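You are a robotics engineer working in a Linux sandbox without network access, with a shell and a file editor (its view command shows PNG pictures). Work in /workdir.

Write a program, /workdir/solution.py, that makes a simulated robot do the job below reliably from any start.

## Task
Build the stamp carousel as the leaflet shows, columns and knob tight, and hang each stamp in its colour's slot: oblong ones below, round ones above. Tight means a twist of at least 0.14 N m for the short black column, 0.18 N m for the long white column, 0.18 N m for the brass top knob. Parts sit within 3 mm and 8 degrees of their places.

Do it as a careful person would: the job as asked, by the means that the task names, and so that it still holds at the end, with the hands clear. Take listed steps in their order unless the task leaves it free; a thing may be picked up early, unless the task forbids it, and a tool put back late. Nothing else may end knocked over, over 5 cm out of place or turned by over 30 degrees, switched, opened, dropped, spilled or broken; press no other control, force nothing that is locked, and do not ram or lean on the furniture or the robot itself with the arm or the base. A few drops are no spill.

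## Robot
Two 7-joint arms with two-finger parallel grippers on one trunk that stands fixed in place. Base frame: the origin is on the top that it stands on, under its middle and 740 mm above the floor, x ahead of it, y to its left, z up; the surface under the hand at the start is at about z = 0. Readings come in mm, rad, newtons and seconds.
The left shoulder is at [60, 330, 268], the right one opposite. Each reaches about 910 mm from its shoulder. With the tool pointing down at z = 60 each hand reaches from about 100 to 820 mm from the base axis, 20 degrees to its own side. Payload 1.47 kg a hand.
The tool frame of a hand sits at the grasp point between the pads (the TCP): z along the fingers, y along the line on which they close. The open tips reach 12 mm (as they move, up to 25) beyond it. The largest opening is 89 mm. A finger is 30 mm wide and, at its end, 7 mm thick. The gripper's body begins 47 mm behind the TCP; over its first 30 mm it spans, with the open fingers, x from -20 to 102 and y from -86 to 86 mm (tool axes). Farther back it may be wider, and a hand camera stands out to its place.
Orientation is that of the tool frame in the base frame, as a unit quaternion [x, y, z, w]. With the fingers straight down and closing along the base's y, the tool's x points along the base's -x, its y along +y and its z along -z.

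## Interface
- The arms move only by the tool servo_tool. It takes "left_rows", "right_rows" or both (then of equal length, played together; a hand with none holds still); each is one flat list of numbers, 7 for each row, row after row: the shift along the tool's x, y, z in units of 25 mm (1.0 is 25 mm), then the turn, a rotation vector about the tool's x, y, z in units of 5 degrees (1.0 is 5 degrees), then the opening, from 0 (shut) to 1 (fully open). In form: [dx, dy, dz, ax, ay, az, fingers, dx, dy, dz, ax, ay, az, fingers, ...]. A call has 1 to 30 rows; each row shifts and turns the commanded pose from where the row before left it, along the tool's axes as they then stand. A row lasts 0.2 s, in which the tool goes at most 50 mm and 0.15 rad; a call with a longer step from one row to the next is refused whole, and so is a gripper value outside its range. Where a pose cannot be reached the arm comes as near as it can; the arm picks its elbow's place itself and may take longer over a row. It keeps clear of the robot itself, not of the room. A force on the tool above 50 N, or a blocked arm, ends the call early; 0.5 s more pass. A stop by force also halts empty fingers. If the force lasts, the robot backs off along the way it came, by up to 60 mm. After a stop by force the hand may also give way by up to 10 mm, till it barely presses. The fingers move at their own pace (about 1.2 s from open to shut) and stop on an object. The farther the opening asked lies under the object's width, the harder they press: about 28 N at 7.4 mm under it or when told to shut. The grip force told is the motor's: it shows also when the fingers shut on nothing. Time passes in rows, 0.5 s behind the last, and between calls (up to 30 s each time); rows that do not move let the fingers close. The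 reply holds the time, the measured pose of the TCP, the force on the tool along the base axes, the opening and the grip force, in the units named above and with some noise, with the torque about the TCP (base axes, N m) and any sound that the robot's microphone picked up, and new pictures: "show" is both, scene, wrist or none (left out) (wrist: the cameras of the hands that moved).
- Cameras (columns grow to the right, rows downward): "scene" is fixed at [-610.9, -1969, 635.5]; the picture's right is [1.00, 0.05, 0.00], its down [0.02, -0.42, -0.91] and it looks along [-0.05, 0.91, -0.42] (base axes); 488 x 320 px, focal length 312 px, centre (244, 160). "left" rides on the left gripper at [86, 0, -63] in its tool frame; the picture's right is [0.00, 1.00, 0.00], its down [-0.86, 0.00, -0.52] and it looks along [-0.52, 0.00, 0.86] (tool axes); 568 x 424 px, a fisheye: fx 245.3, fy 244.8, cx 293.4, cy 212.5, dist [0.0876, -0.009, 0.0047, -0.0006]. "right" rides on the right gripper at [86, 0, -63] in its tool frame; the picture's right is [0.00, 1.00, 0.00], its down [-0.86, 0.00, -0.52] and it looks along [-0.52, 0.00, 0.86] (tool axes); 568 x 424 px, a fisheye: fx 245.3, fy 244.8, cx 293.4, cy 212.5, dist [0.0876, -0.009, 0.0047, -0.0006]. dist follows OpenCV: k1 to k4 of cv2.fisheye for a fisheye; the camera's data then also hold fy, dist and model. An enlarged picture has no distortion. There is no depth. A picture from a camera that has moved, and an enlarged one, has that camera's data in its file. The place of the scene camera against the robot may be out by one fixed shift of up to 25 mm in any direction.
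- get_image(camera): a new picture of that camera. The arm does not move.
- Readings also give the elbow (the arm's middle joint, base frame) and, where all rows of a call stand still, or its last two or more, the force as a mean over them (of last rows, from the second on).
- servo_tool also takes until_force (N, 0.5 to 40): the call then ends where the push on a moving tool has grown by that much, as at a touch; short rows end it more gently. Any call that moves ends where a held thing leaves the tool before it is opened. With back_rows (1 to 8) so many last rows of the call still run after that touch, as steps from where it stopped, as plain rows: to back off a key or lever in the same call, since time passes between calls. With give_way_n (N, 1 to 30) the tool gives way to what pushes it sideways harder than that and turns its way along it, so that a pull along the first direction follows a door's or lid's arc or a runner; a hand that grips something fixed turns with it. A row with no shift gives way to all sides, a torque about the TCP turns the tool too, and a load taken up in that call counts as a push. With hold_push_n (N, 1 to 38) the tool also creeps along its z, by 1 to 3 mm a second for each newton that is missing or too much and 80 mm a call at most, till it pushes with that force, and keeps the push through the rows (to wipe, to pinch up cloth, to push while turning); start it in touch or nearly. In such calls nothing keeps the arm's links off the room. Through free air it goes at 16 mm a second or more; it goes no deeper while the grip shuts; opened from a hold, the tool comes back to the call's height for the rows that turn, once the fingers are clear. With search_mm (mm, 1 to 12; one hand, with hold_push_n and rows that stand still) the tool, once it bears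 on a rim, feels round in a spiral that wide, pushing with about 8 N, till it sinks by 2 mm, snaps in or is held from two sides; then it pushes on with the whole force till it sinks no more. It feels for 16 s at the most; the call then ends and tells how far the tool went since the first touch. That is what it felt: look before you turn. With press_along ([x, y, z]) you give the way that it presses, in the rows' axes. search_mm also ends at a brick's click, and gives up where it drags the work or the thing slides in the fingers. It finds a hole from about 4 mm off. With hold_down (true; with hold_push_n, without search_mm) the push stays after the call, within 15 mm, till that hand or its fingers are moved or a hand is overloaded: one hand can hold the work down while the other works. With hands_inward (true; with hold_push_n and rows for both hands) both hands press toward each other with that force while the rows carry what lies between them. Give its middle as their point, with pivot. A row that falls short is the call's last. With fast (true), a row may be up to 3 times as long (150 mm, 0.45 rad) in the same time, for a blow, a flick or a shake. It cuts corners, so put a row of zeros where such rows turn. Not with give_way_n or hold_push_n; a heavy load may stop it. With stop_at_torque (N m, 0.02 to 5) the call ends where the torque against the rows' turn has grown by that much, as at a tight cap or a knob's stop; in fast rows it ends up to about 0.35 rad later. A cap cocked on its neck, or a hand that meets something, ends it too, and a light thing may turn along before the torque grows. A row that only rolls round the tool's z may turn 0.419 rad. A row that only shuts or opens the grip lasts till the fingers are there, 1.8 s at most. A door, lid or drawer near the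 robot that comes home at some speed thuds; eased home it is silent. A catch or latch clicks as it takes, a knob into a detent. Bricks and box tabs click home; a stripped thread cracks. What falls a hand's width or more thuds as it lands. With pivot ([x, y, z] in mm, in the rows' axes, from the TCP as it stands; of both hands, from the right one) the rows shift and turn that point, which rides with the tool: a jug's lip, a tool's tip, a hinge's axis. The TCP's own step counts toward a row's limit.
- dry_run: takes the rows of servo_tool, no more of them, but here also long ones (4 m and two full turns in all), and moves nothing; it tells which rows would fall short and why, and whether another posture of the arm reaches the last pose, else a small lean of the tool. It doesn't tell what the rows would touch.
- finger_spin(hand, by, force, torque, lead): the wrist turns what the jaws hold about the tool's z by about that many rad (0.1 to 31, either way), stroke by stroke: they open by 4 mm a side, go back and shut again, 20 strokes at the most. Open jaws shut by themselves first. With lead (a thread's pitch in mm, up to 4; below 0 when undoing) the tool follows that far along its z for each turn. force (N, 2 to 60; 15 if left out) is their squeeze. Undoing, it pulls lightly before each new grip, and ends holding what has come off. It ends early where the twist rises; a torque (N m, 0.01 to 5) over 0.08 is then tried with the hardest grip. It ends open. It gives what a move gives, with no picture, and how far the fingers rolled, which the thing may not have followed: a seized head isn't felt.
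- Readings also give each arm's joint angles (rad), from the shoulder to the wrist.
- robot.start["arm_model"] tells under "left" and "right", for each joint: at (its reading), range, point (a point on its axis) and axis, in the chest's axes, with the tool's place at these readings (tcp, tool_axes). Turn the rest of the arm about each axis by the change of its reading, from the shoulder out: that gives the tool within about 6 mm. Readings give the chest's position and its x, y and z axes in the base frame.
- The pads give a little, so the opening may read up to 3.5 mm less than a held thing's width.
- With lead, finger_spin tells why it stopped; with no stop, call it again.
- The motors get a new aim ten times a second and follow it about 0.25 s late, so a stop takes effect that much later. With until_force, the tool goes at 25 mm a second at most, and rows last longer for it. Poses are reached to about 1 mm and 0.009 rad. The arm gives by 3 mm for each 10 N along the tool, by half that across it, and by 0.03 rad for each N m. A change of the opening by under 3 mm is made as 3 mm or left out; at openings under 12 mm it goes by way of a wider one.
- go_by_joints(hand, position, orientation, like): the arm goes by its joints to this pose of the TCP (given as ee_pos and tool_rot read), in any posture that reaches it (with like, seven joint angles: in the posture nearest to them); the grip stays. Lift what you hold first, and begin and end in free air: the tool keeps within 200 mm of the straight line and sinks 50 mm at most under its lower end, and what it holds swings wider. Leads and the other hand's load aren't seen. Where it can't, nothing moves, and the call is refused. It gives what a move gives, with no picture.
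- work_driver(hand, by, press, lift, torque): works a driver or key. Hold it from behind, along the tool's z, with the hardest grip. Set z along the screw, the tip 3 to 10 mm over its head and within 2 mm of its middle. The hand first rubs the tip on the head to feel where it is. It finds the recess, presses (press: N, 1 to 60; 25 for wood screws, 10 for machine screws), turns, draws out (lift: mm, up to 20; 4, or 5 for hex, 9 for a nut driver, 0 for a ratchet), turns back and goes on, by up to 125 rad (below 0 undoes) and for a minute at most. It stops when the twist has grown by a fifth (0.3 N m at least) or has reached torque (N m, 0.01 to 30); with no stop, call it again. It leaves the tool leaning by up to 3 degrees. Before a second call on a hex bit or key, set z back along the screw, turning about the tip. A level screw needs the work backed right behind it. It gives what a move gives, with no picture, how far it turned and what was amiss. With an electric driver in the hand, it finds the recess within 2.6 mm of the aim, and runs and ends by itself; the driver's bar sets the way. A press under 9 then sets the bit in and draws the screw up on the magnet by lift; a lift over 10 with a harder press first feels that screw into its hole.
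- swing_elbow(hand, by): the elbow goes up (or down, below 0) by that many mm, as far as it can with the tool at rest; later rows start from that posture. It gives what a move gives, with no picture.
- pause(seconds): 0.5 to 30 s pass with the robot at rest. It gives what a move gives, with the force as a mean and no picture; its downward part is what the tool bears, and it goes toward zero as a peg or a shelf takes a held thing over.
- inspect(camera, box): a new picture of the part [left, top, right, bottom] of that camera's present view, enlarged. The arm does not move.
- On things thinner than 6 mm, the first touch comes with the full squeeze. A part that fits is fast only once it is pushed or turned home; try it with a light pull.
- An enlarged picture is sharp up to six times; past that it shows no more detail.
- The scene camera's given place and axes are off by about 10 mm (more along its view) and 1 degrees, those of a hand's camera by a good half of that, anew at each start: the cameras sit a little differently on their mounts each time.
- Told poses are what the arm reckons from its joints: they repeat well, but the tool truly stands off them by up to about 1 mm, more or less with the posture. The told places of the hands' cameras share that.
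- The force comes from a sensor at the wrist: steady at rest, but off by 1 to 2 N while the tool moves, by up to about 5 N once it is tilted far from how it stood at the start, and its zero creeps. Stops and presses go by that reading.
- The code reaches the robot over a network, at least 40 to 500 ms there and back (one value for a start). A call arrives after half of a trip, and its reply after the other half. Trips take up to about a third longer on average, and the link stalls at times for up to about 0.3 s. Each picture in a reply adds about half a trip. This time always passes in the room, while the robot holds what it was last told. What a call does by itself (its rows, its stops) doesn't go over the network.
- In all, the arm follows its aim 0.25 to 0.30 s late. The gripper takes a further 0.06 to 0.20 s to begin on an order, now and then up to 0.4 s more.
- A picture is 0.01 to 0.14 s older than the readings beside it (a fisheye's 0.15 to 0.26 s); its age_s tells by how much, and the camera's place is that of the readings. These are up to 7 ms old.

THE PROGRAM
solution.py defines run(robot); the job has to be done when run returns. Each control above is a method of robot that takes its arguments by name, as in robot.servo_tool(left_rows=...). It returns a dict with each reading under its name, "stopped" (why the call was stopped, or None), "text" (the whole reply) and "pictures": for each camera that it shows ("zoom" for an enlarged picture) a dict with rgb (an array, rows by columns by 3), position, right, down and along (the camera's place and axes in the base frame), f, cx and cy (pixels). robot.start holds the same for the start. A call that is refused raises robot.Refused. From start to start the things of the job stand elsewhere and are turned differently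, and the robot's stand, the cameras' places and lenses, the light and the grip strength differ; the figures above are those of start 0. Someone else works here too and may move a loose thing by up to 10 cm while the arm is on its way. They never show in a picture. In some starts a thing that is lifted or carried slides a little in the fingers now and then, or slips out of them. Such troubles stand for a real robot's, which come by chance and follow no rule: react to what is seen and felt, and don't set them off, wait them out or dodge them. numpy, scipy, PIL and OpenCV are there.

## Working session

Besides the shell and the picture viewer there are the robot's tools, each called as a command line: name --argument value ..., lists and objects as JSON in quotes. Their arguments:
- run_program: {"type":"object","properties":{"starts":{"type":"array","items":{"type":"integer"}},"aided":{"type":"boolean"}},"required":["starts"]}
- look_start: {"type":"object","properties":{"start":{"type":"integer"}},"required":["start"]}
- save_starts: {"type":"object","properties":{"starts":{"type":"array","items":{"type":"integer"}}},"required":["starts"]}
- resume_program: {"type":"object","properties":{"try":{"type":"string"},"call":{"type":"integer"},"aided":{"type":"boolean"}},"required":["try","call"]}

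Start 0 reads:
t: 0.0
left_ee_pos: [378.9, 376.5, 290.0]
left_tool_rot: [0.0, 1.0, -0.001, 0.001]
left_contact_force: [0.0, 0.0, 0.0]
left_ft_torque: [0.0, 0.0, 0.0]
left_grip_width: 88.8
left_gripper_force: 0.0
left_joint angles: [-0.848, -0.648, 0.536, 2.346, 0.321, 1.381, 2.674]
left_elbow: [-13.1, 207.1, 529.1]
right_ee_pos: [389.8, 39.2, 322.3]
right_tool_rot: [0.0, 1.0, 0.0, 0.0]
right_contact_force: [0.0, 0.0, 0.0]
right_ft_torque: [0.0, 0.0, 0.0]
right_grip_width: 88.8
right_gripper_force: 0.1
right_joint angles: [0.763, 0.054, 0.082, 1.709, -0.005, 1.381, -2.297]
right_elbow: [106.1, -280.0, 558.0]
chest position: [-0.1, 0.2, 268.0]
chest axes: [[1.0, 0.0, 0.0], [0.0, 1.0, 0.0], [0.0, 0.0, 1.0]]
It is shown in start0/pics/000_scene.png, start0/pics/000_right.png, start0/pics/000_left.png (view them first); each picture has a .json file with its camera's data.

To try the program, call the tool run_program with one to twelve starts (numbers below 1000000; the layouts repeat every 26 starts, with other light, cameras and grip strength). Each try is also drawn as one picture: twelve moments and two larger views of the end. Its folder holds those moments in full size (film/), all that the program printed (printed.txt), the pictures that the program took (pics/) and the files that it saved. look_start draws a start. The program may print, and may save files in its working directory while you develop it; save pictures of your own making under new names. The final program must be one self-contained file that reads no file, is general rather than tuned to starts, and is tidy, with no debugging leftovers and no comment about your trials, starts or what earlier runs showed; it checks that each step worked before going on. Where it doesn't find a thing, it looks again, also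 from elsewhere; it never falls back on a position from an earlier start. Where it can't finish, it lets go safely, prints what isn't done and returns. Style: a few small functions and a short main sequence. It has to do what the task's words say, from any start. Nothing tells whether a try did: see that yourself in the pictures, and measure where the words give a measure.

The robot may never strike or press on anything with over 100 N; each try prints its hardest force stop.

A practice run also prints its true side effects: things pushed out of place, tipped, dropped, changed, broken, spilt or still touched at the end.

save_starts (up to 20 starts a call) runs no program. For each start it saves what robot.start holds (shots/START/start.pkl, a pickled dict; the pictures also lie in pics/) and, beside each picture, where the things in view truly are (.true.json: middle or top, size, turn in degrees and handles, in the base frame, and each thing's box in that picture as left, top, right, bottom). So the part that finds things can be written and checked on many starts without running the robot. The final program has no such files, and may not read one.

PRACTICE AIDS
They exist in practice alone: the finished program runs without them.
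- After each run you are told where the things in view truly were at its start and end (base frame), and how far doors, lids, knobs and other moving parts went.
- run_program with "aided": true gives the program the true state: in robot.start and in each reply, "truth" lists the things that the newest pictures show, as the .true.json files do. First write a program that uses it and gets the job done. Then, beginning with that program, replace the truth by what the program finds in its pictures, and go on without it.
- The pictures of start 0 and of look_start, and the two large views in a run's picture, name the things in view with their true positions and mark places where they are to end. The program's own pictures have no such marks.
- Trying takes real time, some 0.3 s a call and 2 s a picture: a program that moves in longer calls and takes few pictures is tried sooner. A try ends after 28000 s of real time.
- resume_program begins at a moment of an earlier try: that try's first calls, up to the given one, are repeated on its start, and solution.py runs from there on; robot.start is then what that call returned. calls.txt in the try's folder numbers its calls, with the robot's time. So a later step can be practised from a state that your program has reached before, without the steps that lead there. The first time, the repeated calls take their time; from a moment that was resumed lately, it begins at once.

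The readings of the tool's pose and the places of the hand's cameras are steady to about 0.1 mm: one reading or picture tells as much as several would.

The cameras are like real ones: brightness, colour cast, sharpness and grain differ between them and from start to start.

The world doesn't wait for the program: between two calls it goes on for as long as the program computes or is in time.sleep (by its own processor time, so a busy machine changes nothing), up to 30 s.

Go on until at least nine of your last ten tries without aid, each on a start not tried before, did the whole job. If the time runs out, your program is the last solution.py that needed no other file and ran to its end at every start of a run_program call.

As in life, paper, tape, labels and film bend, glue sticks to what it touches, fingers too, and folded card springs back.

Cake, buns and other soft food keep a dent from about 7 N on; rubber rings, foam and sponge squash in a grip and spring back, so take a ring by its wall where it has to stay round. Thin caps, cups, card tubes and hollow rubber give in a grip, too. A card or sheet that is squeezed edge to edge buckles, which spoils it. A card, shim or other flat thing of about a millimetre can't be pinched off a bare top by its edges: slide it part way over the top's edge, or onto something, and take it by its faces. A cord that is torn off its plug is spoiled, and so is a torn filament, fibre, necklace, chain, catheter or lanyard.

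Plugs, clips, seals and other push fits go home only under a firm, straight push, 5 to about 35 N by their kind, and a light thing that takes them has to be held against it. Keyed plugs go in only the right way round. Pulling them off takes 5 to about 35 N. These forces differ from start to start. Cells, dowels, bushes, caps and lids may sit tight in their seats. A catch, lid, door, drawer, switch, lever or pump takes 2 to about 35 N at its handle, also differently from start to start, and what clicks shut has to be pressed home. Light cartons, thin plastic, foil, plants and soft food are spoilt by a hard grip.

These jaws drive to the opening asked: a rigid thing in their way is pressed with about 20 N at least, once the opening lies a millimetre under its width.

```bash
cd /workdir; ls -laR . | head -50; cat start0/pics/*.json; nproc; free -g; python3 -V; pip list 2>/dev/null
```

```text
.:
total 16
drwxr-xr-x  4 agent agent 4096 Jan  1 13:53 .
drwxr-xr-x 22 root  root  4096 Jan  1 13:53 ..
drwxr-xr-x  2 agent agent 4096 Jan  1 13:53 pics
drwxr-xr-x  3 agent agent 4096 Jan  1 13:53 start0

./pics:
total 8
drwxr-xr-x 2 agent agent 4096 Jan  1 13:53 .
drwxr-xr-x 4 agent agent 4096 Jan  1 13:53 ..

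./start0:
total 12
drwxr-xr-x 3 agent agent 4096 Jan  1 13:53 .
drwxr-xr-x 4 agent agent 4096 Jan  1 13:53 ..
drwxr-xr-x 2 agent agent 4096 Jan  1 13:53 pics

./start0/pics:
total 972
drwxr-xr-x 2 agent agent   4096 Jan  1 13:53 .
drwxr-xr-x 3 agent agent   4096 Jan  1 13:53 ..
-rw-r--r-- 1 agent agent    270 Jan  1  1970 000_left.json
-rw-r--r-- 1 agent agent 347638 Jan  1  1970 000_left.png
-rw-r--r-- 1 agent agent    265 Jan  1  1970 000_right.json
-rw-r--r-- 1 agent agent 377931 Jan  1  1970 000_right.png
-rw-r--r-- 1 agent agent    196 Jan  1  1970 000_scene.json
-rw-r--r-- 1 agent agent 243992 Jan  1  1970 000_scene.png
{"position": [293.1, 375.9, 352.1], "right": [0.0013, 1.0, -0.0007], "down": [0.8553, -0.0007, 0.5182], "along": [0.5182, -0.0012, -0.8553], "f": 245.3, "cx": 293.4, "cy": 212.5, "fy": 244.8, "dist": [0.0876, -0.009, 0.0047, -0.0006], "model": "fisheye", "age_s": 0.176}{"position": [303.1, 39.3, 386.2], "right": [0.0008, 1.0, 0.0004], "down": [0.8559, -0.0008, 0.5173], "along": [0.5173, -0.0, -0.8559], "f": 245.3, "cx": 293.4, "cy": 212.5, "fy": 244.8, "dist": [0.0876, -0.009, 0.0047, -0.0006], "model": "fisheye", "age_s": 0.228}{"position": [-610.9, -1969.0, 635.5], "right": [0.9986, 0.0538, 0.0], "down": [0.0224, -0.4154, -0.9094], "along": [-0.0489, 0.9081, -0.416], "f": 312.4, "cx": 244.0, "cy": 160.0, "age_s": 0.018}2
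               total        used        free      shared  buff/cache   available
Mem:               3           0           3           0           0           3
Swap:              0           0           0
Python 3.13.15
```

View /workdir/start0/pics/000_scene.png

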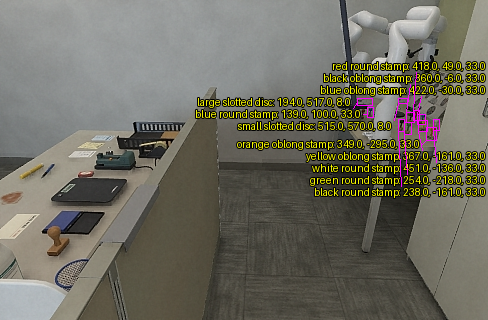

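View /workdir/start0/pics/000_right.png

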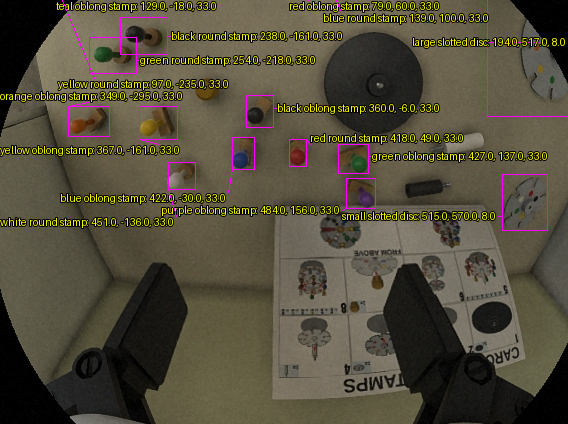

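View /workdir/start0/pics/000_left.png

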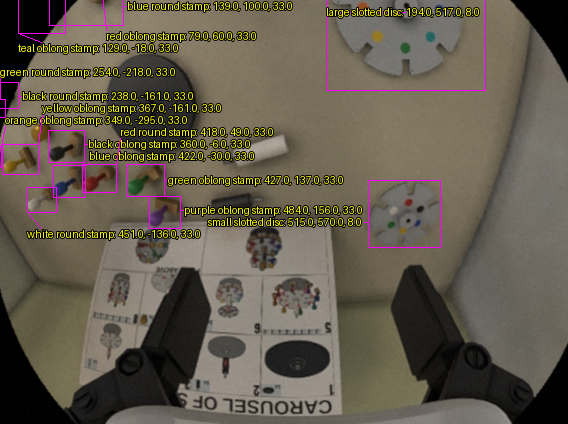

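save_starts --starts '[0,1,2,3,4,5,6,7,8,9,10,11,12,13,14,15,16,17,18,19]'

```text
shots/0: start.pkl, pics/000_scene.true.json, pics/000_right.true.json, pics/000_left.true.json
shots/1: start.pkl, pics/000_scene.true.json, pics/000_right.true.json, pics/000_left.true.json
shots/2: start.pkl, pics/000_scene.true.json, pics/000_right.true.json, pics/000_left.true.json
shots/3: start.pkl, pics/000_scene.true.json, pics/000_right.true.json, pics/000_left.true.json
shots/4: start.pkl, pics/000_scene.true.json, pics/000_right.true.json, pics/000_left.true.json
shots/5: start.pkl, pics/000_scene.true.json, pics/000_right.true.json, pics/000_left.true.json
shots/6: start.pkl, pics/000_scene.true.json, pics/000_right.true.json, pics/000_left.true.json
shots/7: start.pkl, pics/000_scene.true.json, pics/000_right.true.json, pics/000_left.true.json
shots/8: start.pkl, pics/000_scene.true.json, pics/000_right.true.json, pics/000_left.true.json
shots/9: start.pkl, pics/000_scene.true.json, pics/000_right.true.json, pics/000_left.true.json
shots/10: start.pkl, pics/000_scene.true.json, pics/000_right.true.json, pics/000_left.true.json
shots/11: start.pkl, pics/000_scene.true.json, pics/000_right.true.json, pics/000_left.true.json
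shots/12: start.pkl, pics/000_scene.true.json, pics/000_right.true.json, pics/000_left.true.json
shots/13: start.pkl, pics/000_scene.true.json, pics/000_right.true.json, pics/000_left.true.json
shots/14: start.pkl, pics/000_scene.true.json, pics/000_right.true.json, pics/000_left.true.json
shots/15: start.pkl, pics/000_scene.true.json, pics/000_right.true.json, pics/000_left.true.json
shots/16: start.pkl, pics/000_scene.true.json, pics/000_right.true.json, pics/000_left.true.json
shots/17: start.pkl, pics/000_scene.true.json, pics/000_right.true.json, pics/000_left.true.json
shots/18: start.pkl, pics/000_scene.true.json, pics/000_right.true.json, pics/000_left.true.json
shots/19: start.pkl, pics/000_scene.true.json, pics/000_right.true.json, pics/000_left.true.json
```

```bash
cd /workdir; ls -R shots | head -40; python3 -c "
import cv2, scipy, numpy, PIL; print(cv2.__version__, scipy.__version__, numpy.__version__, PIL.__version__)
"; python3 -c "import matplotlib; print(matplotlib.__version__)"; which gcc g++; python3 -c "help('modules')" 2>/dev/null | tail -70
```

```text
shots:
0
1
10
11
12
13
14
15
16
17
18
19
2
3
4
5
6
7
8
9

shots/0:
pics
start.pkl

shots/0/pics:
000_left.json
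000_left.png
000_left.true.json
000_right.json
000_right.png
000_right.true.json
000_scene.json
000_scene.png
000_scene.true.json

shots/1:
pics
start.pkl
4.12.0 1.16.1 2.3.5 12.3.0
_blake2             _testclinic_limited gettext             shlex
_bz2                _testexternalinspection glfw                shutil
_codecs             _testimportmultiple glob                signal
_codecs_cn          _testinternalcapi   graphlib            site
_codecs_hk          _testlimitedcapi    grp                 smtplib
_codecs_iso2022     _testmultiphase     gzip                socket
_codecs_jp          _testsinglephase    hashlib             socketserver
_codecs_kr          _thread             heapq               sqlite3
_codecs_tw          _threading_local    hmac                sre_compile
_collections        _tokenize           html                sre_constants
_collections_abc    _tracemalloc        http                sre_parse
_colorize           _typing             idlelib             ssl
_compat_pickle      _uuid               imaplib             stat
_compression        _warnings           importlib           statistics
_contextvars        _weakref            importlib_resources string
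_csv                _weakrefset         inspect             stringprep
_ctypes             _xxtestfuzz         io                  struct
_ctypes_test        _zoneinfo           ipaddress           subprocess
_curses             abc                 itertools           symtable
_curses_panel       absl                json                sys
_datetime           antigravity         keyword             sysconfig
_dbm                argparse            linecache           syslog
_decimal            array               locale              tabnanny
_elementtree        ast                 logging             tarfile
_functools          asyncio             lzma                tempfile
_gdbm               atexit              mailbox             termios
_hashlib            base64              marshal             test
_heapq              bdb                 math                textwrap
_imp                binascii            mimetypes           this
_interpchannels     bisect              mmap                threading
_interpqueues       builtins            modulefinder        time
_interpreters       bz2                 mujoco              timeit
_io                 cProfile            multiprocessing     tkinter
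_ios_support        calendar            netrc               token
_json               cmath               ntpath              tokenize
_locale             cmd                 nturl2path          tomllib
_lsprof             code                numbers             trace
_lzma               codecs              numpy               traceback
_markupbase         codeop              opcode              tracemalloc
_md5                collections         operator            tty
_multibytecodec     colorsys            optparse            turtle
_multiprocessing    compileall          os                  turtledemo
_opcode             concurrent          pathlib             types
_opcode_metadata    configparser        pdb                 typing
_operator           contextlib          pickle              typing_extensions
_osx_support        contextvars         pickletools         unicodedata
_pickle             copy                pkgutil             unittest
_posixshmem         copyreg             platform            urllib
_posixsubprocess    csv                 plistlib            uuid
_py_abc             ctypes              poplib              venv
_pydatetime         curses              posix               warnings
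_pydecimal          cv2                 posixpath           wave
_pyio               dataclasses         pprint              weakref
_pylong             datetime            profile             webbrowser
_pyrepl             dbm                 pstats              wsgiref
_queue              decimal             pty                 xml
_random             difflib             pwd                 xmlrpc
_sha1               dis                 py_compile          xxlimited
_sha2               doctest             pyclbr              xxlimited_35
_sha3               email               pydoc               xxsubtype
_signal             encodings           pydoc_data          zipapp
_sitebuiltins       ensurepip           pyexpat             zipfile
_socket             enum                queue               zipimport
_sqlite3            errno               quopri              zipp
_sre                etils               random              zlib
_ssl                faulthandler        re                  zoneinfo

Enter any module name to get more help.  Or, type "modules spam" to search
for modules whose name or summary contain the string "spam".
Traceback (most recent call last):
  File "<string>", line 1, in <module>
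    import matplotlib; print(matplotlib.__version__)
    ^^^^^^^^^^^^^^^^^
ModuleNotFoundError: No module named 'matplotlib'
which: no gcc in (/usr/local/sbin:/usr/local/bin:/usr/sbin:/usr/bin:/sbin:/bin)
which: no g++ in (/usr/local/sbin:/usr/local/bin:/usr/sbin:/usr/bin:/sbin:/bin)
```

```bash
cd /workdir; cat shots/0/pics/*.true.json; python3 -c "
import pickle
s=pickle.load(open('shots/0/start.pkl','rb'))
for k,v in s.items():
    if k=='pictures':
        for c,p in v.items(): print(c,{a:(b if a!='rgb' else b.shape) for a,b in p.items()})
    else: print(k,repr(v))
"
```

```text
{"time_s": 0.0, "things": [{"name": "large slotted disc", "centre": [194.0, 517.0, 8.0], "size": [183.0, 183.0, 16.0], "yaw": -128.0, "tilt": 0, "foot_top_z": [0.0, 16.0], "box": [326, -68, 485, 90]}, {"name": "red oblong stamp", "centre": [79.0, 60.0, 33.0], "size": [42.0, 22.0, 65.0], "yaw": -107.0, "tilt": 0, "foot_top_z": [0.0, 65.0], "box": [37, -58, 102, -5]}, {"name": "orange oblong stamp", "centre": [349.0, -295.0, 33.0], "size": [42.0, 22.0, 65.0], "yaw": -59.0, "tilt": 0, "foot_top_z": [0.0, 65.0], "box": [-12, 146, 1, 167]}, {"name": "yellow oblong stamp", "centre": [367.0, -161.0, 33.0], "size": [42.0, 22.0, 65.0], "yaw": 12.0, "tilt": 0, "foot_top_z": [0.0, 65.0], "box": [2, 144, 38, 174]}, {"name": "green oblong stamp", "centre": [427.0, 137.0, 33.0], "size": [42.0, 22.0, 65.0], "yaw": 111.0, "tilt": 0, "foot_top_z": [0.0, 65.0], "box": [126, 164, 164, 196]}, {"name": "teal oblong stamp", "centre": [129.0, -18.0, 33.0], "size": [42.0, 22.0, 65.0], "yaw": 89.0, "tilt": 0, "foot_top_z": [0.0, 65.0], "box": [18, -11, 65, 33]}, {"name": "blue oblong stamp", "centre": [422.0, -30.0, 33.0], "size": [42.0, 22.0, 65.0], "yaw": 171.0, "tilt": 0, "foot_top_z": [0.0, 65.0], "box": [53,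 165, 85, 197]}, {"name": "purple oblong stamp", "centre": [484.0, 156.0, 33.0], "size": [42.0, 22.0, 65.0], "yaw": 71.0, "tilt": 0, "foot_top_z": [0.0, 65.0], "box": [149, 196, 180, 228]}, {"name": "black oblong stamp", "centre": [360.0, -6.0, 33.0], "size": [42.0, 22.0, 65.0], "yaw": 145.0, "tilt": 0, "foot_top_z": [0.0, 65.0], "box": [48, 130, 84, 162]}, {"name": "small slotted disc", "centre": [515.0, 570.0, 8.0], "size": [133.0, 134.0, 16.0], "yaw": -177.0, "tilt": 0, "foot_top_z": [0.0, 16.0], "box": [368, 180, 440, 247]}, {"name": "red round stamp", "centre": [418.0, 49.0, 33.0], "size": [27.0, 27.0, 65.0], "yaw": 71.0, "tilt": 0, "foot_top_z": [0.0, 65.0], "box": [82, 164, 116, 192]}, {"name": "white round stamp", "centre": [451.0, -136.0, 33.0], "size": [27.0, 27.0, 65.0], "yaw": 93.0, "tilt": 0, "foot_top_z": [0.0, 65.0], "box": [27, 187, 56, 212]}, {"name": "green round stamp", "centre": [254.0, -218.0, 33.0], "size": [27.0, 27.0, 65.0], "yaw": 131.0, "tilt": 0, "foot_top_z": [0.0, 65.0], "box": [-6, 99, 5, 117]}, {"name": "yellow round stamp", "centre": [97.0, -235.0, 33.0], "size": [27.0, 27.0, 65.0], "yaw": -36.0, "tilt": 0, "foot_top_z": [0.0, 65.0]}, {"name": "blue round stamp", "centre": [139.0, 100.0, 33.0], "size": [27.0, 27.0, 65.0], "yaw": 73.0, "tilt": 0, "foot_top_z": [0.0, 65.0], "box": [49, -41, 123, 25]}, {"name": "black round stamp", "centre": [238.0, -161.0, 33.0], "size": [27.0, 27.0, 65.0], "yaw": -39.0, "tilt": 0, "foot_top_z": [0.0, 65.0], "box": [-4, 82, 18, 108]}]}{"time_s": 0.0, "things": [{"name": "large slotted disc", "centre": [194.0, 517.0, 8.0], "size": [183.0, 183.0, 16.0], "yaw": -128.0, "tilt": 0, "foot_top_z": [0.0, 16.0], "box": [487, -31, 592, 116]}, {"name": "red oblong stamp", "centre": [79.0, 60.0, 33.0], "size": [42.0, 22.0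, 65.0], "yaw": -107.0, "tilt": 0, "foot_top_z": [0.0, 65.0], "box": [289, -95, 327, -72]}, {"name": "orange oblong stamp", "centre": [349.0, -295.0, 33.0], "size": [42.0, 22.0, 65.0], "yaw": -59.0, "tilt": 0, "foot_top_z": [0.0, 65.0], "box": [68, 106, 109, 136]}, {"name": "yellow oblong stamp", "centre": [367.0, -161.0, 33.0], "size": [42.0, 22.0, 65.0], "yaw": 12.0, "tilt": 0, "foot_top_z": [0.0, 65.0], "box": [139, 106, 177, 139]}, {"name": "green oblong stamp", "centre": [427.0, 137.0, 33.0], "size": [42.0, 22.0, 65.0], "yaw": 111.0, "tilt": 0, "foot_top_z": [0.0, 65.0], "box": [338, 144, 368, 173]}, {"name": "teal oblong stamp", "centre": [129.0, -18.0, 33.0], "size": [42.0, 22.0, 65.0], "yaw": 89.0, "tilt": 0, "foot_top_z": [0.0, 65.0], "box": [223, -80, 267, -40]}, {"name": "blue oblong stamp", "centre": [422.0, -30.0, 33.0], "size": [42.0, 22.0, 65.0], "yaw": 171.0, "tilt": 0, "foot_top_z": [0.0, 65.0], "box": [232, 137, 254, 169]}, {"name": "purple oblong stamp", "centre": [484.0, 156.0, 33.0], "size": [42.0, 22.0, 65.0], "yaw": 71.0, "tilt": 0, "foot_top_z": [0.0, 65.0], "box": [346, 178, 375, 208]}, {"name": "black oblong stamp", "centre": [360.0, -6.0, 33.0], "size": [42.0, 22.0, 65.0], "yaw": 145.0, "tilt": 0, "foot_top_z": [0.0, 65.0], "box": [246, 95, 273, 127]}, {"name": "small slotted disc", "centre": [515.0, 570.0, 8.0], "size": [133.0, 134.0, 16.0], "yaw": -177.0, "tilt": 0, "foot_top_z": [0.0, 16.0], "box": [502, 174, 547, 230]}, {"name": "red round stamp", "centre": [418.0, 49.0, 33.0], "size": [27.0, 27.0, 65.0], "yaw": 71.0, "tilt": 0, "foot_top_z": [0.0, 65.0], "box": [289, 139, 306, 166]}, {"name": "white round stamp", "centre": [451.0, -136.0, 33.0], "size": [27.0, 27.0, 65.0], "yaw": 93.0, "tilt": 0, "foot_top_z": [0.0, 65.0], "box": [168, 162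, 195, 189]}, {"name": "green round stamp", "centre": [254.0, -218.0, 33.0], "size": [27.0, 27.0, 65.0], "yaw": 131.0, "tilt": 0, "foot_top_z": [0.0, 65.0], "box": [89, 37, 136, 73]}, {"name": "yellow round stamp", "centre": [97.0, -235.0, 33.0], "size": [27.0, 27.0, 65.0], "yaw": -36.0, "tilt": 0, "foot_top_z": [0.0, 65.0], "box": [58, -68, 131, -10]}, {"name": "blue round stamp", "centre": [139.0, 100.0, 33.0], "size": [27.0, 27.0, 65.0], "yaw": 73.0, "tilt": 0, "foot_top_z": [0.0, 65.0], "box": [323, -72, 359, -31]}, {"name": "black round stamp", "centre": [238.0, -161.0, 33.0], "size": [27.0, 27.0, 65.0], "yaw": -39.0, "tilt": 0, "foot_top_z": [0.0, 65.0], "box": [120, 17, 167, 54]}]}{"time_s": 0.0, "things": [{"name": "large slotted disc", "centre": [194.0, 517.0, 8.0], "size": [183.0, 183.0, 16.0], "yaw": -128.0, "tilt": 0, "foot_top_z": [0.0, 16.0], "box": [357, 98, 372, 105]}, {"name": "red oblong stamp", "centre": [79.0, 60.0, 33.0], "size": [42.0, 22.0, 65.0], "yaw": -107.0, "tilt": 0, "foot_top_z": [0.0, 65.0]}, {"name": "orange oblong stamp", "centre": [349.0, -295.0, 33.0], "size": [42.0, 22.0, 65.0], "yaw": -59.0, "tilt": 0, "foot_top_z": [0.0, 65.0], "box": [426, 127, 436, 140]}, {"name": "yellow oblong stamp", "centre": [367.0, -161.0, 33.0], "size": [42.0, 22.0, 65.0], "yaw": 12.0, "tilt": 0, "foot_top_z": [0.0, 65.0], "box": [418, 120, 427, 131]}, {"name": "green oblong stamp", "centre": [427.0, 137.0, 33.0], "size": [42.0, 22.0, 65.0], "yaw": 111.0, "tilt": 0, "foot_top_z": [0.0, 65.0]}, {"name": "teal oblong stamp", "centre": [129.0, -18.0, 33.0], "size": [42.0, 22.0, 65.0], "yaw": 89.0, "tilt": 0, "foot_top_z": [0.0, 65.0]}, {"name": "blue oblong stamp", "centre": [422.0, -30.0, 33.0], "size": [42.0, 22.0, 65.0], "yaw": 171.0, "tilt": 0, "foot_top_z":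 [0.0, 65.0], "box": [417, 114, 425, 124]}, {"name": "purple oblong stamp", "centre": [484.0, 156.0, 33.0], "size": [42.0, 22.0, 65.0], "yaw": 71.0, "tilt": 0, "foot_top_z": [0.0, 65.0]}, {"name": "black oblong stamp", "centre": [360.0, -6.0, 33.0], "size": [42.0, 22.0, 65.0], "yaw": 145.0, "tilt": 0, "foot_top_z": [0.0, 65.0], "box": [406, 112, 414, 122]}, {"name": "small slotted disc", "centre": [515.0, 570.0, 8.0], "size": [133.0, 134.0, 16.0], "yaw": -177.0, "tilt": 0, "foot_top_z": [0.0, 16.0], "box": [398, 98, 407, 103]}, {"name": "red round stamp", "centre": [418.0, 49.0, 33.0], "size": [27.0, 27.0, 65.0], "yaw": 71.0, "tilt": 0, "foot_top_z": [0.0, 65.0], "box": [413, 110, 419, 120]}, {"name": "white round stamp", "centre": [451.0, -136.0, 33.0], "size": [27.0, 27.0, 65.0], "yaw": 93.0, "tilt": 0, "foot_top_z": [0.0, 65.0], "box": [433, 119, 439, 130]}, {"name": "green round stamp", "centre": [254.0, -218.0, 33.0], "size": [27.0, 27.0, 65.0], "yaw": 131.0, "tilt": 0, "foot_top_z": [0.0, 65.0], "box": [404, 122, 411, 134]}, {"name": "yellow round stamp", "centre": [97.0, -235.0, 33.0], "size": [27.0, 27.0, 65.0], "yaw": -36.0, "tilt": 0, "foot_top_z": [0.0, 65.0]}, {"name": "blue round stamp", "centre": [139.0, 100.0, 33.0], "size": [27.0, 27.0, 65.0], "yaw": 73.0, "tilt": 0, "foot_top_z": [0.0, 65.0], "box": [367, 107, 373, 117]}, {"name": "black round stamp", "centre": [238.0, -161.0, 33.0], "size": [27.0, 27.0, 65.0], "yaw": -39.0, "tilt": 0, "foot_top_z": [0.0, 65.0], "box": [398, 119, 404, 131]}]}stopped None
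text 't: 0.0\nleft_ee_pos: [378.9, 376.5, 290.0]\nleft_tool_rot: [0.0, 1.0, -0.001, 0.001]\nleft_contact_force: [0.0, 0.0, 0.0]\nleft_ft_torque: [0.0, 0.0, 0.0]\nleft_grip_width: 88.8\nleft_gripper_force: 0.0\nleft_joint angles: [-0.848, -0.648, 0.536, 2.346, 0.321, 1.381, 2.674]\nleft_elbow: [-13.1, 207.1, 529.1]\nright_ee_pos: [389.8, 39.2, 322.3]\nright_tool_rot: [0.0, 1.0, 0.0, 0.0]\nright_contact_force: [0.0, 0.0, 0.0]\nright_ft_torque: [0.0, 0.0, 0.0]\nright_grip_width: 88.8\nright_gripper_force: 0.1\nright_joint angles: [0.763, 0.054, 0.082, 1.709, -0.005, 1.381, -2.297]\nright_elbow: [106.1, -280.0, 558.0]\nchest position: [-0.1, 0.2, 268.0]\nchest axes: [[1.0, 0.0, 0.0], [0.0, 1.0, 0.0], [0.0, 0.0, 1.0]]'
t 0.0
left_ee_pos [378.9, 376.5, 290.0]
left_tool_rot [0.0, 1.0, -0.001, 0.001]
left_contact_force [0.0, 0.0, 0.0]
left_ft_torque [0.0, 0.0, 0.0]
left_grip_width 88.8
left_gripper_force 0.0
left_joint angles [-0.848, -0.648, 0.536, 2.346, 0.321, 1.381, 2.674]
left_elbow [-13.1, 207.1, 529.1]
right_ee_pos [389.8, 39.2, 322.3]
right_tool_rot [0.0, 1.0, 0.0, 0.0]
right_contact_force [0.0, 0.0, 0.0]
right_ft_torque [0.0, 0.0, 0.0]
right_grip_width 88.8
right_gripper_force 0.1
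right_joint angles [0.763, 0.054, 0.082, 1.709, -0.005, 1.381, -2.297]
right_elbow [106.1, -280.0, 558.0]
chest position [-0.1, 0.2, 268.0]
chest axes [[1.0, 0.0, 0.0], [0.0, 1.0, 0.0], [0.0, 0.0, 1.0]]
scene {'position': array([ -610.9, -1969. ,   635.5]), 'right': array([0.9986, 0.0538, 0.    ]), 'down': array([ 0.0224, -0.4154, -0.9094]), 'along': array([-0.0489,  0.9081, -0.416 ]), 'f': 312.4, 'cx': 244.0, 'cy': 160.0, 'age_s': 0.018, 'rgb': (320, 488, 3)}
right {'position': array([303.1,  39.3, 386.2]), 'right': array([8.e-04, 1.e+00, 4.e-04]), 'down': array([ 8.559e-01, -8.000e-04,  5.173e-01]), 'along': array([ 0.5173, -0.    , -0.8559]), 'f': 245.3, 'cx': 293.4, 'cy': 212.5, 'fy': 244.8, 'dist': array([ 0.0876, -0.009 ,  0.0047, -0.0006]), 'model': 'fisheye', 'age_s': 0.228, 'rgb': (424, 568, 3)}
left {'position': array([293.1, 375.9, 352.1]), 'right': array([ 1.3e-03,  1.0e+00, -7.0e-04]), 'down': array([ 8.553e-01, -7.000e-04,  5.182e-01]), 'along': array([ 0.5182, -0.0012, -0.8553]), 'f': 245.3, 'cx': 293.4, 'cy': 212.5, 'fy': 244.8, 'dist': array([ 0.0876, -0.009 ,  0.0047, -0.0006]), 'model': 'fisheye', 'age_s': 0.176, 'rgb': (424, 568, 3)}
arm_model {'left': {'at': [-0.84753, -0.64769, 0.53634, 2.34642, 0.32114, 1.38073, 2.67419], 'range': [[-3.05433, 3.05433], [-2.02458, 2.05949], [-3.05433, 3.05433], [-0.05236, 3.15905], [-3.05433, 3.05433], [-1.65806, 3.10669], [-3.05433, 3.05433]], 'point': [[60.0, 330.0, 0.0], [60.0, 330.0, 0.0], [-57.0, 197.5, 233.7], [-13.1, 206.7, 260.9], [310.6, 342.7, 268.8], [310.6, 342.7, 268.8], [378.6, 376.8, 171.8]], 'axis': [[0.0, 0.0, -1.0], [-0.7496, 0.6619, 0.0], [0.3993, 0.4523, -0.7975], [-0.3747, 0.8744, 0.3083], [-0.877, -0.4422, 0.1881], [-0.4505, 0.8928, -0.0019], [-0.0016, 0.0013, 1.0]], 'slides': [False, False, False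, False, False, False, False], 'tcp': [378.9, 376.6, 22.0], 'tool_axes': [[-1.0, 0.0, -0.0016], [0.0, 1.0, -0.0013], [0.0016, -0.0013, -1.0]]}, 'right': {'at': [0.76341, 0.05323, 0.08116, 1.7078, -0.00454, 1.38038, -2.29685], 'range': [[-3.05433, 3.05433], [-2.02458, 2.05949], [-3.05433, 3.05433], [-0.05236, 3.15905], [-3.05433, 3.05433], [-1.65806, 3.10669], [-3.05433, 3.05433]], 'point': [[60.0, -330.0, 0.0], [60.0, -330.0, 0.0], [71.3, -319.2, 292.6], [106.1, -280.0, 289.8], [339.2, -17.6, 301.2], [339.2, -17.6, 301.2], [389.6, 39.2, 204.2]], 'axis': [[0.0, 0.0, 1.0], [-0.6914, 0.7225, 0.0], [0.0384, 0.0368, 0.9986], [-0.7476, 0.6641, 0.0043], [0.6515, 0.7347, -0.1889], [-0.7482, 0.6634, -0.0002], [0.0003, 0.0, -1.0]], 'slides': [False, False, False, False, False, False, False], 'tcp': [389.7, 39.2, 54.4], 'tool_axes': [[-1.0, -0.0007, -0.0003], [-0.0007, 1.0, 0.0], [0.0003, 0.0, -1.0]]}}
```

save_starts --starts '[20,21,22,23,24,25]'

```text
shots/20: start.pkl, pics/000_scene.true.json, pics/000_right.true.json, pics/000_left.true.json
shots/21: start.pkl, pics/000_scene.true.json, pics/000_right.true.json, pics/000_left.true.json
shots/22: start.pkl, pics/000_scene.true.json, pics/000_right.true.json, pics/000_left.true.json
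shots/23: start.pkl, pics/000_scene.true.json, pics/000_right.true.json, pics/000_left.true.json
shots/24: start.pkl, pics/000_scene.true.json, pics/000_right.true.json, pics/000_left.true.json
shots/25: start.pkl, pics/000_scene.true.json, pics/000_right.true.json, pics/000_left.true.json
```

```bash
cd /workdir; cat > montage.py <<'E'
import pickle,sys,numpy as np,cv2
def mont(ims,cols):
    h=max(i.shape[0] for i in ims);w=max(i.shape[1] for i in ims)
    rows=(len(ims)+cols-1)//cols
    o=np.zeros((rows*h,cols*w,3),np.uint8)
    for k,i in enumerate(ims):
        o[k//cols*h:k//cols*h+i.shape[0],k%cols*w:k%cols*w+i.shape[1]]=i
    return o
if __name__=='__main__':
    ims=[]
    for s in sys.argv[2:]:
        d=pickle.load(open(f'shots/{s}/start.pkl','rb'))
        for c in('right','left'):
            im=d['pictures'][c]['rgb'][:,:,::-1].copy()
            cv2.putText(im,f'{s} {c}',(5,15),0,0.5,(0,255,255),1)
            ims.append(im)
    cv2.imwrite(sys.argv[1],mont(ims,4 if len(ims)>4 else 2))
E
mkdir -p v; python3 montage.py v/m1.png 1 2 3 4 5 6
python3 - <<'E'
import pickle,json
for s in range(26):
    d=pickle.load(open(f'/workdir/shots/{s}/start.pkl','rb'))
    T={}
    for c in('left','right','scene'):
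        for t in json.load(open(f'/workdir/shots/{s}/pics/000_{c}.true.json'))['things']: T[t['name']]=t
    print(s,d['left_ee_pos'],d['right_ee_pos'],d['chest position'],len(T))
    print('   ',', '.join(f"{n.replace(' stamp','').replace('oblong','O').replace('round','R')}:{int(t['centre'][0])},{int(t['centre'][1])}" for n,t in T.items()))
E
```

```text
0 [378.9, 376.5, 290.0] [389.8, 39.2, 322.3] [-0.1, 0.2, 268.0] 16
    large slotted disc:194,517, red O:79,60, orange O:349,-295, yellow O:367,-161, green O:427,137, teal O:129,-18, blue O:422,-30, purple O:484,156, black O:360,-6, small slotted disc:515,570, red R:418,49, white R:451,-136, green R:254,-218, yellow R:97,-235, blue R:139,100, black R:238,-161
1 [395.1, 241.6, 333.5] [484.1, -128.3, 280.2] [0.1, -0.0, 268.0] 16
    large slotted disc:295,473, red O:123,-36, orange O:442,75, yellow O:260,-85, green O:491,-315, teal O:370,-65, blue O:447,-44, purple O:143,-253, black O:280,-206, small slotted disc:613,575, red R:310,-11, white R:464,11, green R:149,-193, yellow R:341,-339, blue R:208,232, black R:260,-360
2 [416.6, 201.7, 293.0] [443.6, -131.9, 242.7] [0.1, -0.1, 267.9] 16
    large slotted disc:246,487, red O:318,-78, orange O:335,-217, yellow O:255,-273, green O:530,-235, teal O:452,221, blue O:194,122, purple O:195,-148, black O:325,-310, small slotted disc:562,519, red R:412,-175, white R:167,-214, green R:390,-76, yellow R:205,-332, blue R:434,51, black R:156,-409
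3 [349.3, 177.3, 333.9] [450.5, -105.6, 280.8] [0.2, -0.0, 267.9] 16
    large slotted disc:280,373, red O:361,-93, orange O:268,-167, yellow O:319,-413, green O:340,-312, teal O:493,58, blue O:442,8, purple O:112,-54, black O:363,-209, small slotted disc:482,594, red R:458,-341, white R:504,-135, green R:294,-102, yellow R:295,-21, blue R:163,152, black R:118,84
4 [479.4, 299.0, 262.4] [434.0, -161.2, 282.7] [-0.0, -0.1, 267.8] 16
    large slotted disc:251,469, red O:336,-18, orange O:124,100, yellow O:432,184, green O:166,-276, teal O:403,-347, blue O:263,3, purple O:249,-167, black O:478,-219, small slotted disc:589,523, red R:398,-116, white R:464,-59, yellow R:389,-182, blue R:447,68, black R:312,-177, short black column:358,256
5 [433.6, 468.3, 302.8] [389.7, -34.2, 277.1] [-0.0, 0.1, 268.2] 16
    large slotted disc:1,523, red O:150,-271, orange O:222,-110, yellow O:230,-226, green O:125,-178, teal O:305,91, blue O:-32,-118, purple O:45,165, black O:277,-56, small slotted disc:330,519, red R:106,45, white R:358,-163, green R:286,-331, yellow R:217,-8, blue R:168,-45, black R:105,-96
6 [387.6, 57.8, 284.9] [425.7, -321.9, 276.3] [0.1, -0.1, 267.9] 16
    large slotted disc:274,339, red O:385,-110, orange O:426,-229, yellow O:127,-88, green O:368,-189, teal O:469,-80, blue O:314,-352, purple O:195,-176, black O:406,-313, small slotted disc:560,346, red R:299,-415, white R:293,-296, green R:497,-396, yellow R:425,-386, blue R:216,-320, black R:242,-135
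7 [377.8, 103.2, 305.9] [411.7, -340.0, 303.6] [-0.2, -0.0, 268.0] 16
    large slotted disc:257,354, red O:430,-187, orange O:194,87, yellow O:246,-180, green O:167,-26, teal O:407,-381, blue O:122,-171, purple O:213,-99, black O:421,-468, small slotted disc:535,352, red R:340,-368, white R:192,-433, green R:268,-273, yellow R:468,-72, blue R:199,-255, black R:429,-319
8 [388.8, 41.6, 295.8] [372.9, -274.8, 321.1] [-0.2, 0.0, 268.0] 16
    large slotted disc:254,368, red O:363,-236, orange O:439,139, yellow O:435,-518, green O:251,-513, teal O:196,-88, blue O:180,-466, purple O:408,-105, black O:465,-307, small slotted disc:549,430, red R:197,-291, white R:300,-230, green R:279,-312, yellow R:451,-182, blue R:74,-185, black R:460,37
9 [386.3, 396.7, 333.9] [457.9, -68.3, 258.7] [-0.1, -0.0, 267.9] 16
    large slotted disc:245,420, red O:428,-188, orange O:261,-17, yellow O:477,-19, green O:347,-148, teal O:421,254, blue O:448,195, purple O:257,-148, black O:180,-43, small slotted disc:514,449, red R:271,-221, white R:487,-222, green R:319,2, yellow R:201,-337, blue R:326,-78, black R:64,-129
10 [431.5, 309.0, 273.7] [390.5, -35.9, 326.6] [0.2, -0.0, 267.8] 16
    large slotted disc:228,511, red O:454,-18, orange O:432,57, yellow O:248,-94, green O:189,109, teal O:332,235, blue O:380,-288, purple O:414,-154, black O:310,-90, small slotted disc:579,540, red R:442,-216, white R:483,-343, green R:374,-212, yellow R:331,-365, blue R:399,-87, black R:459,-88
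11 [420.3, 483.7, 305.3] [503.1, 13.0, 318.4] [-0.1, -0.1, 268.2] 16
    large slotted disc:265,384, red O:367,25, orange O:394,192, yellow O:388,101, green O:413,-116, teal O:270,-111, blue O:143,140, black O:98,58, small slotted disc:318,635, red R:195,-153, white R:196,-356, green R:299,-31, yellow R:201,-264, blue R:438,42, black R:359,-263, long white column:425,340
12 [462.5, 13.4, 336.5] [226.7, -694.0, 310.1] [0.2, 0.2, 268.1] 16
    large slotted disc:255,349, red O:382,-353, orange O:402,-215, yellow O:129,-77, green O:271,-332, teal O:261,-272, blue O:184,-8, purple O:148,-160, black O:351,-288, small slotted disc:515,457, red R:337,-465, white R:240,-438, green R:441,-365, yellow R:397,-474, blue R:459,-85, black R:496,-216
13 [498.0, -9.1, 321.2] [68.4, -730.4, 275.9] [-0.1, 0.0, 268.0] 16
    large slotted disc:230,209, red O:167,-450, orange O:453,2, yellow O:421,-240, green O:232,-610, teal O:272,-398, blue O:454,-386, purple O:224,-205, black O:557,-439, small slotted disc:585,270, red R:488,-187, white R:328,-366, green R:100,-487, yellow R:454,-298, blue R:246,-480, black R:248,-279
14 [430.3, 169.6, 262.1] [594.4, -286.2, 237.5] [0.0, 0.0, 268.1] 16
    large slotted disc:224,395, red O:90,-438, orange O:386,-164, yellow O:329,-126, green O:320,127, purple O:469,-168, black O:531,-321, small slotted disc:577,378, red R:439,-386, green R:310,-356, yellow R:116,-104, blue R:367,-379, black R:291,-241, short black column:536,236, long white column:509,-70, brass top knob:400,218
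15 [380.4, 92.2, 302.3] [416.5, -201.6, 321.0] [-0.1, 0.0, 268.1] 16
    large slotted disc:245,390, red O:342,-259, orange O:498,-76, yellow O:307,-329, green O:199,-120, teal O:321,206, blue O:416,-141, purple O:81,-178, black O:494,-205, small slotted disc:465,372, red R:452,-457, white R:194,-304, green R:424,-219, yellow R:335,-117, blue R:360,148, black R:163,-411
16 [455.7, 78.6, 245.4] [497.3, -248.4, 244.4] [0.0, 0.1, 268.0] 16
    large slotted disc:242,369, red O:246,-208, orange O:117,-213, yellow O:469,-29, green O:196,-235, teal O:294,-170, blue O:341,168, purple O:527,-399, black O:400,-242, small slotted disc:504,415, red R:300,-255, white R:244,-377, green R:326,-441, yellow R:408,-343, blue R:454,-161, black R:278,-101
17 [464.8, 263.8, 240.5] [450.1, -107.0, 246.9] [0.0, -0.1, 268.0] 16
    large slotted disc:298,436, red O:262,-185, orange O:454,-70, yellow O:180,175, green O:141,-26, teal O:296,241, blue O:410,-13, purple O:350,-132, black O:225,-388, small slotted disc:613,552, red R:432,-377, white R:439,156, green R:200,-70, yellow R:387,-80, blue R:383,-276, black R:175,-245
18 [402.7, 375.5, 281.8] [462.1, -24.7, 321.6] [0.1, 0.1, 268.1] 16
    large slotted disc:286,471, red O:242,9, orange O:295,289, yellow O:368,-212, green O:360,-73, teal O:280,-197, blue O:461,244, purple O:434,107, black O:423,46, small slotted disc:565,512, red R:197,-261, white R:334,22, green R:156,-37, yellow R:253,-299, blue R:536,-221, black R:481,45
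19 [397.9, 236.1, 298.3] [440.4, -141.3, 239.7] [-0.1, -0.0, 268.0] 16
    large slotted disc:320,341, red O:400,-101, orange O:449,-215, yellow O:259,-413, green O:170,2, teal O:229,-203, blue O:438,148, purple O:302,-136, black O:348,-62, small slotted disc:590,414, red R:520,-265, white R:405,-446, green R:195,-263, yellow R:210,-84, blue R:267,-261, black R:156,-146
20 [420.9, 192.0, 296.7] [434.7, -157.0, 288.4] [0.1, -0.0, 267.9] 16
    large slotted disc:279,484, red O:428,-344, orange O:259,-155, yellow O:188,-376, green O:285,-354, teal O:428,266, blue O:262,-21, purple O:488,45, black O:486,-110, small slotted disc:566,468, red R:361,-90, white R:374,-163, green R:397,-244, yellow R:117,-58, blue R:330,-26, black R:319,-258
21 [433.1, 312.2, 284.1] [371.3, -123.1, 318.3] [-0.1, 0.0, 268.0] 16
    large slotted disc:253,398, red O:170,-176, orange O:86,-160, yellow O:324,-4, green O:5,-229, teal O:130,66, blue O:396,187, purple O:258,-243, black O:519,-134, small slotted disc:541,619, red R:450,-23, white R:394,37, green R:402,-180, yellow R:377,-88, blue R:243,5, black R:70,49
22 [432.6, 164.6, 285.1] [463.7, -260.1, 253.8] [-0.2, -0.1, 268.1] 16
    large slotted disc:241,359, red O:307,-228, orange O:233,193, yellow O:224,-415, green O:408,-192, teal O:418,32, blue O:106,8, purple O:230,-353, black O:295,-99, small slotted disc:512,453, red R:121,-67, white R:37,-78, yellow R:242,-278, blue R:296,-367, black R:300,-299, short black column:377,-129
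23 [453.5, 92.6, 270.9] [397.9, -236.9, 309.7] [0.0, 0.1, 268.0] 16
    large slotted disc:257,396, red O:465,-283, orange O:485,267, yellow O:455,-28, green O:215,-348, teal O:144,47, blue O:259,-157, purple O:332,-264, black O:259,-262, small slotted disc:585,441, red R:328,-136, white R:91,-207, green R:542,-157, yellow R:446,-136, blue R:487,122, black R:161,-132
24 [462.4, 4.5, 275.5] [106.1, -728.1, 313.7] [-0.0, 0.0, 267.9] 16
    large slotted disc:151,166, red O:396,-261, orange O:460,75, yellow O:492,-170, green O:487,-328, teal O:405,36, purple O:441,-522, black O:280,-375, small slotted disc:452,322, red R:315,-221, white R:103,-499, green R:349,-415, yellow R:196,-626, blue R:240,-492, black R:310,-486, short black column:431,163
25 [427.3, 403.9, 313.7] [462.5, -2.5, 344.3] [-0.2, 0.0, 268.0] 16
    large slotted disc:308,397, red O:528,-108, orange O:120,201, yellow O:364,-80, green O:195,172, blue O:178,-110, purple O:464,17, black O:340,-258, small slotted disc:587,479, red R:516,-193, white R:260,-256, green R:287,-107, yellow R:443,-116, blue R:306,-358, black R:323,-15, short black column:304,253
```

View /workdir/v/m1.png

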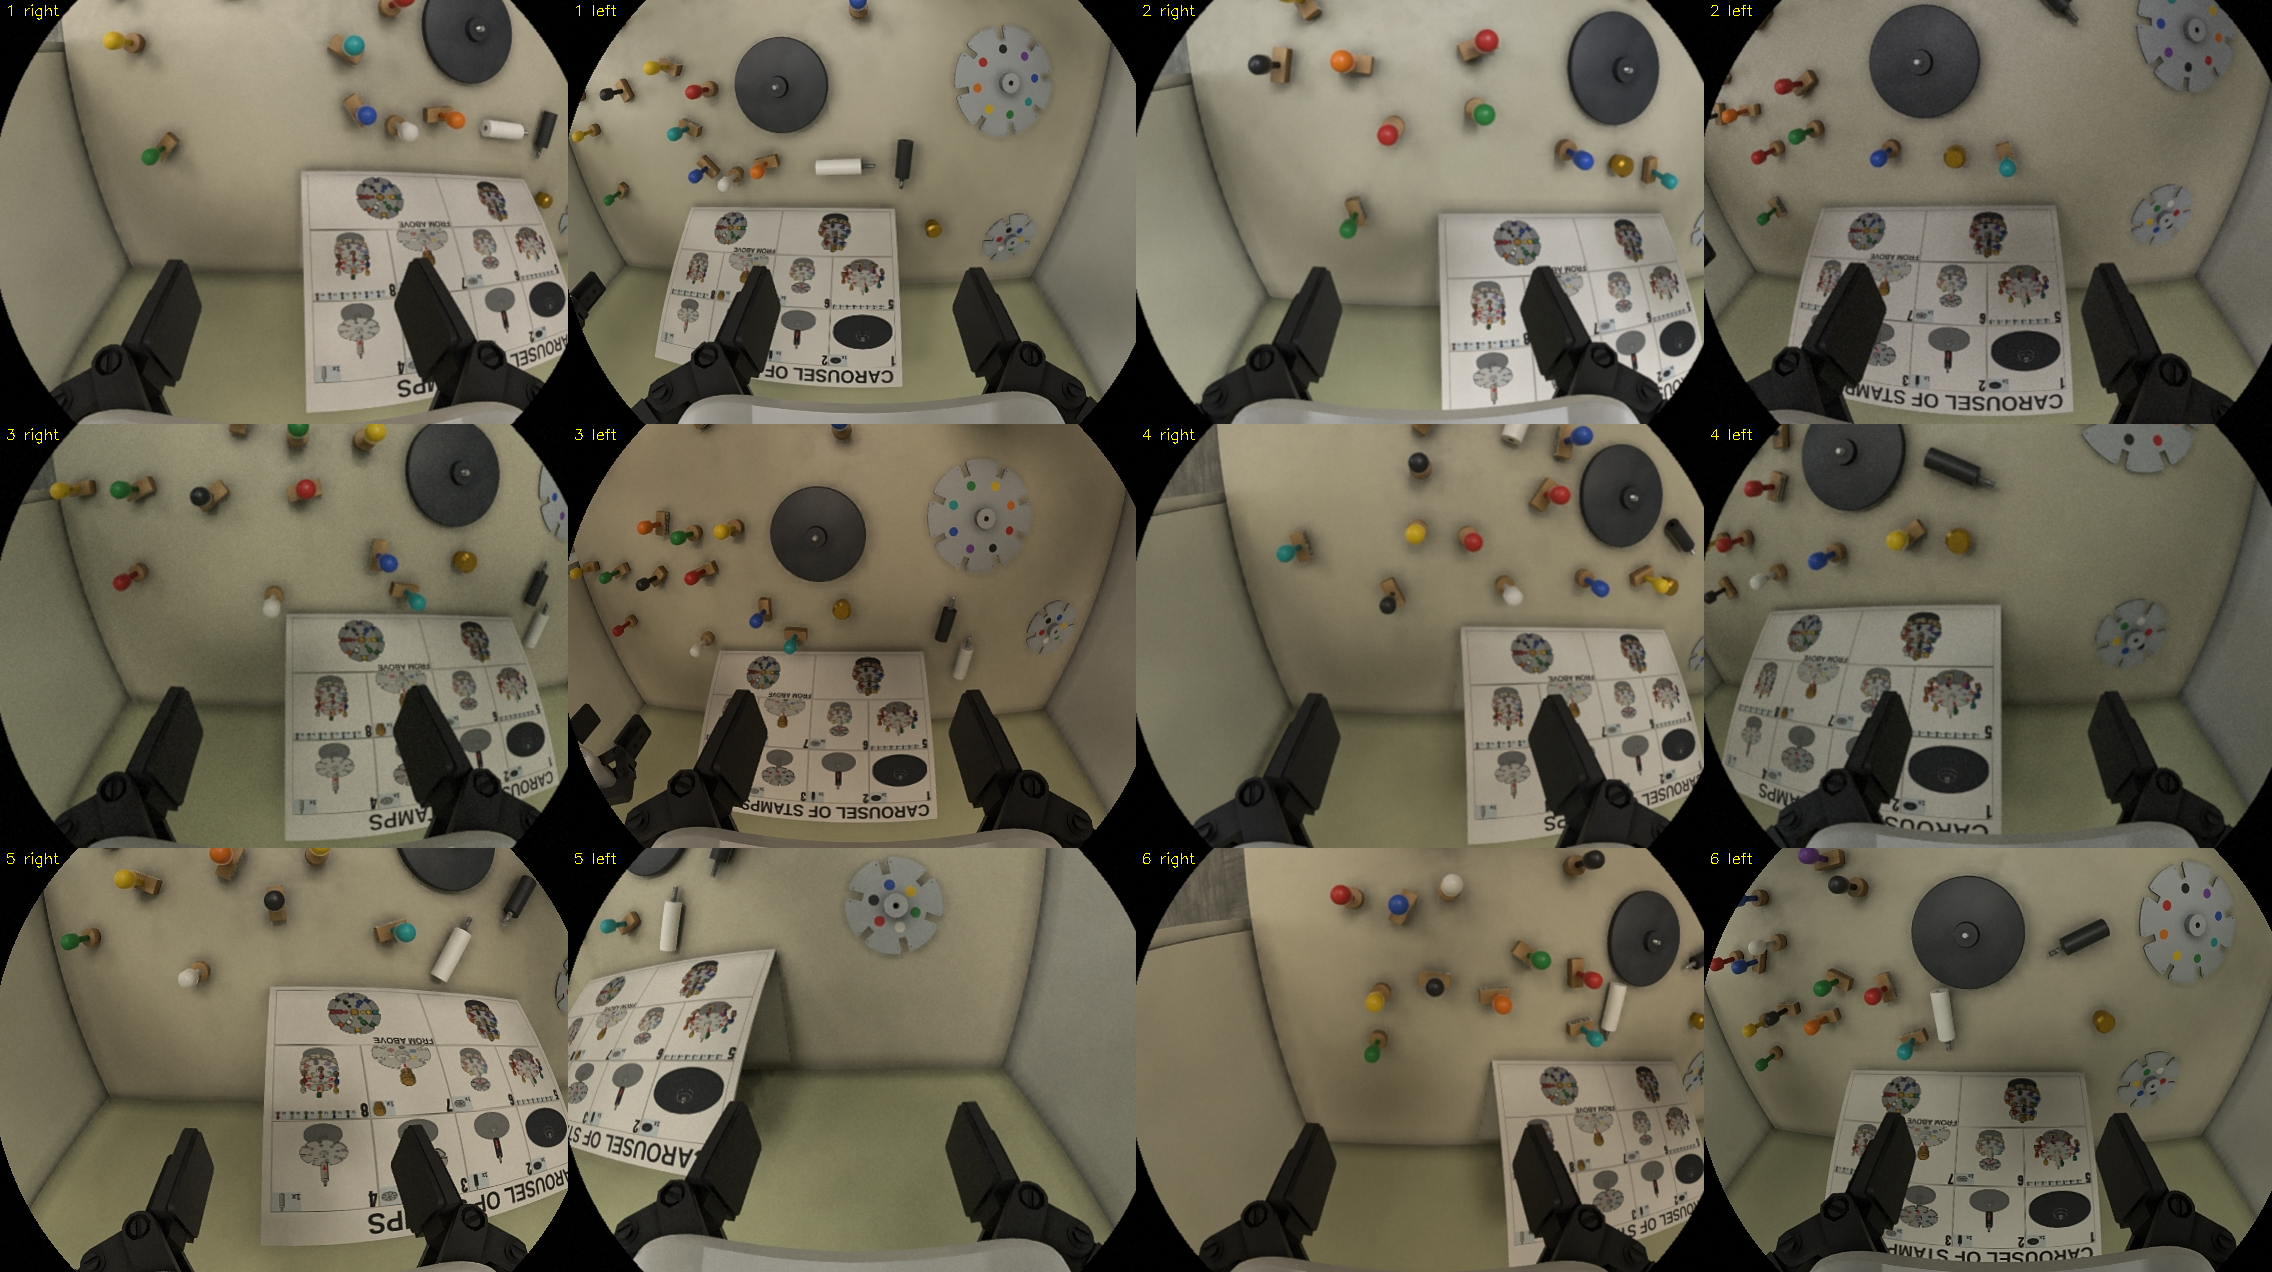

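```bash
cd /workdir; cat > solution.py <<'E'
import numpy as np, json
from scipy.spatial.transform import Rotation as Rot
def run(robot):
    print(json.dumps(robot.start.get('truth'),default=str))
    print([m for m in dir(robot) if not m.startswith('_')])
    r=robot.go_by_joints(hand='left',position=[420,170,330],orientation=[0,1,0,0])
    print(r['text'])
    R=Rot.from_euler('y',-20,degrees=True)*Rot.from_quat([0,1,0,0])
    r=robot.go_by_joints(hand='left',position=[420,170,330],orientation=list(R.as_quat()))
    print(r['text'])
    R=Rot.from_euler('y',-35,degrees=True)*Rot.from_quat([0,1,0,0])
    r=robot.go_by_joints(hand='left',position=[440,170,330],orientation=list(R.as_quat()))
    print(r['text'])
    r=robot.get_image(camera='left')
    print(r['text'])
    for box in ([150,50,440,260],[150,50,300,160],[290,50,440,160],[150,150,300,260],[290,150,440,260]):
        r=robot.inspect(camera='left',box=box)
        print(r['text'],{k:(v if k!='rgb' else v.shape) for k,v in r['pictures']['zoom'].items()})
E
```

```text
(no output)
```

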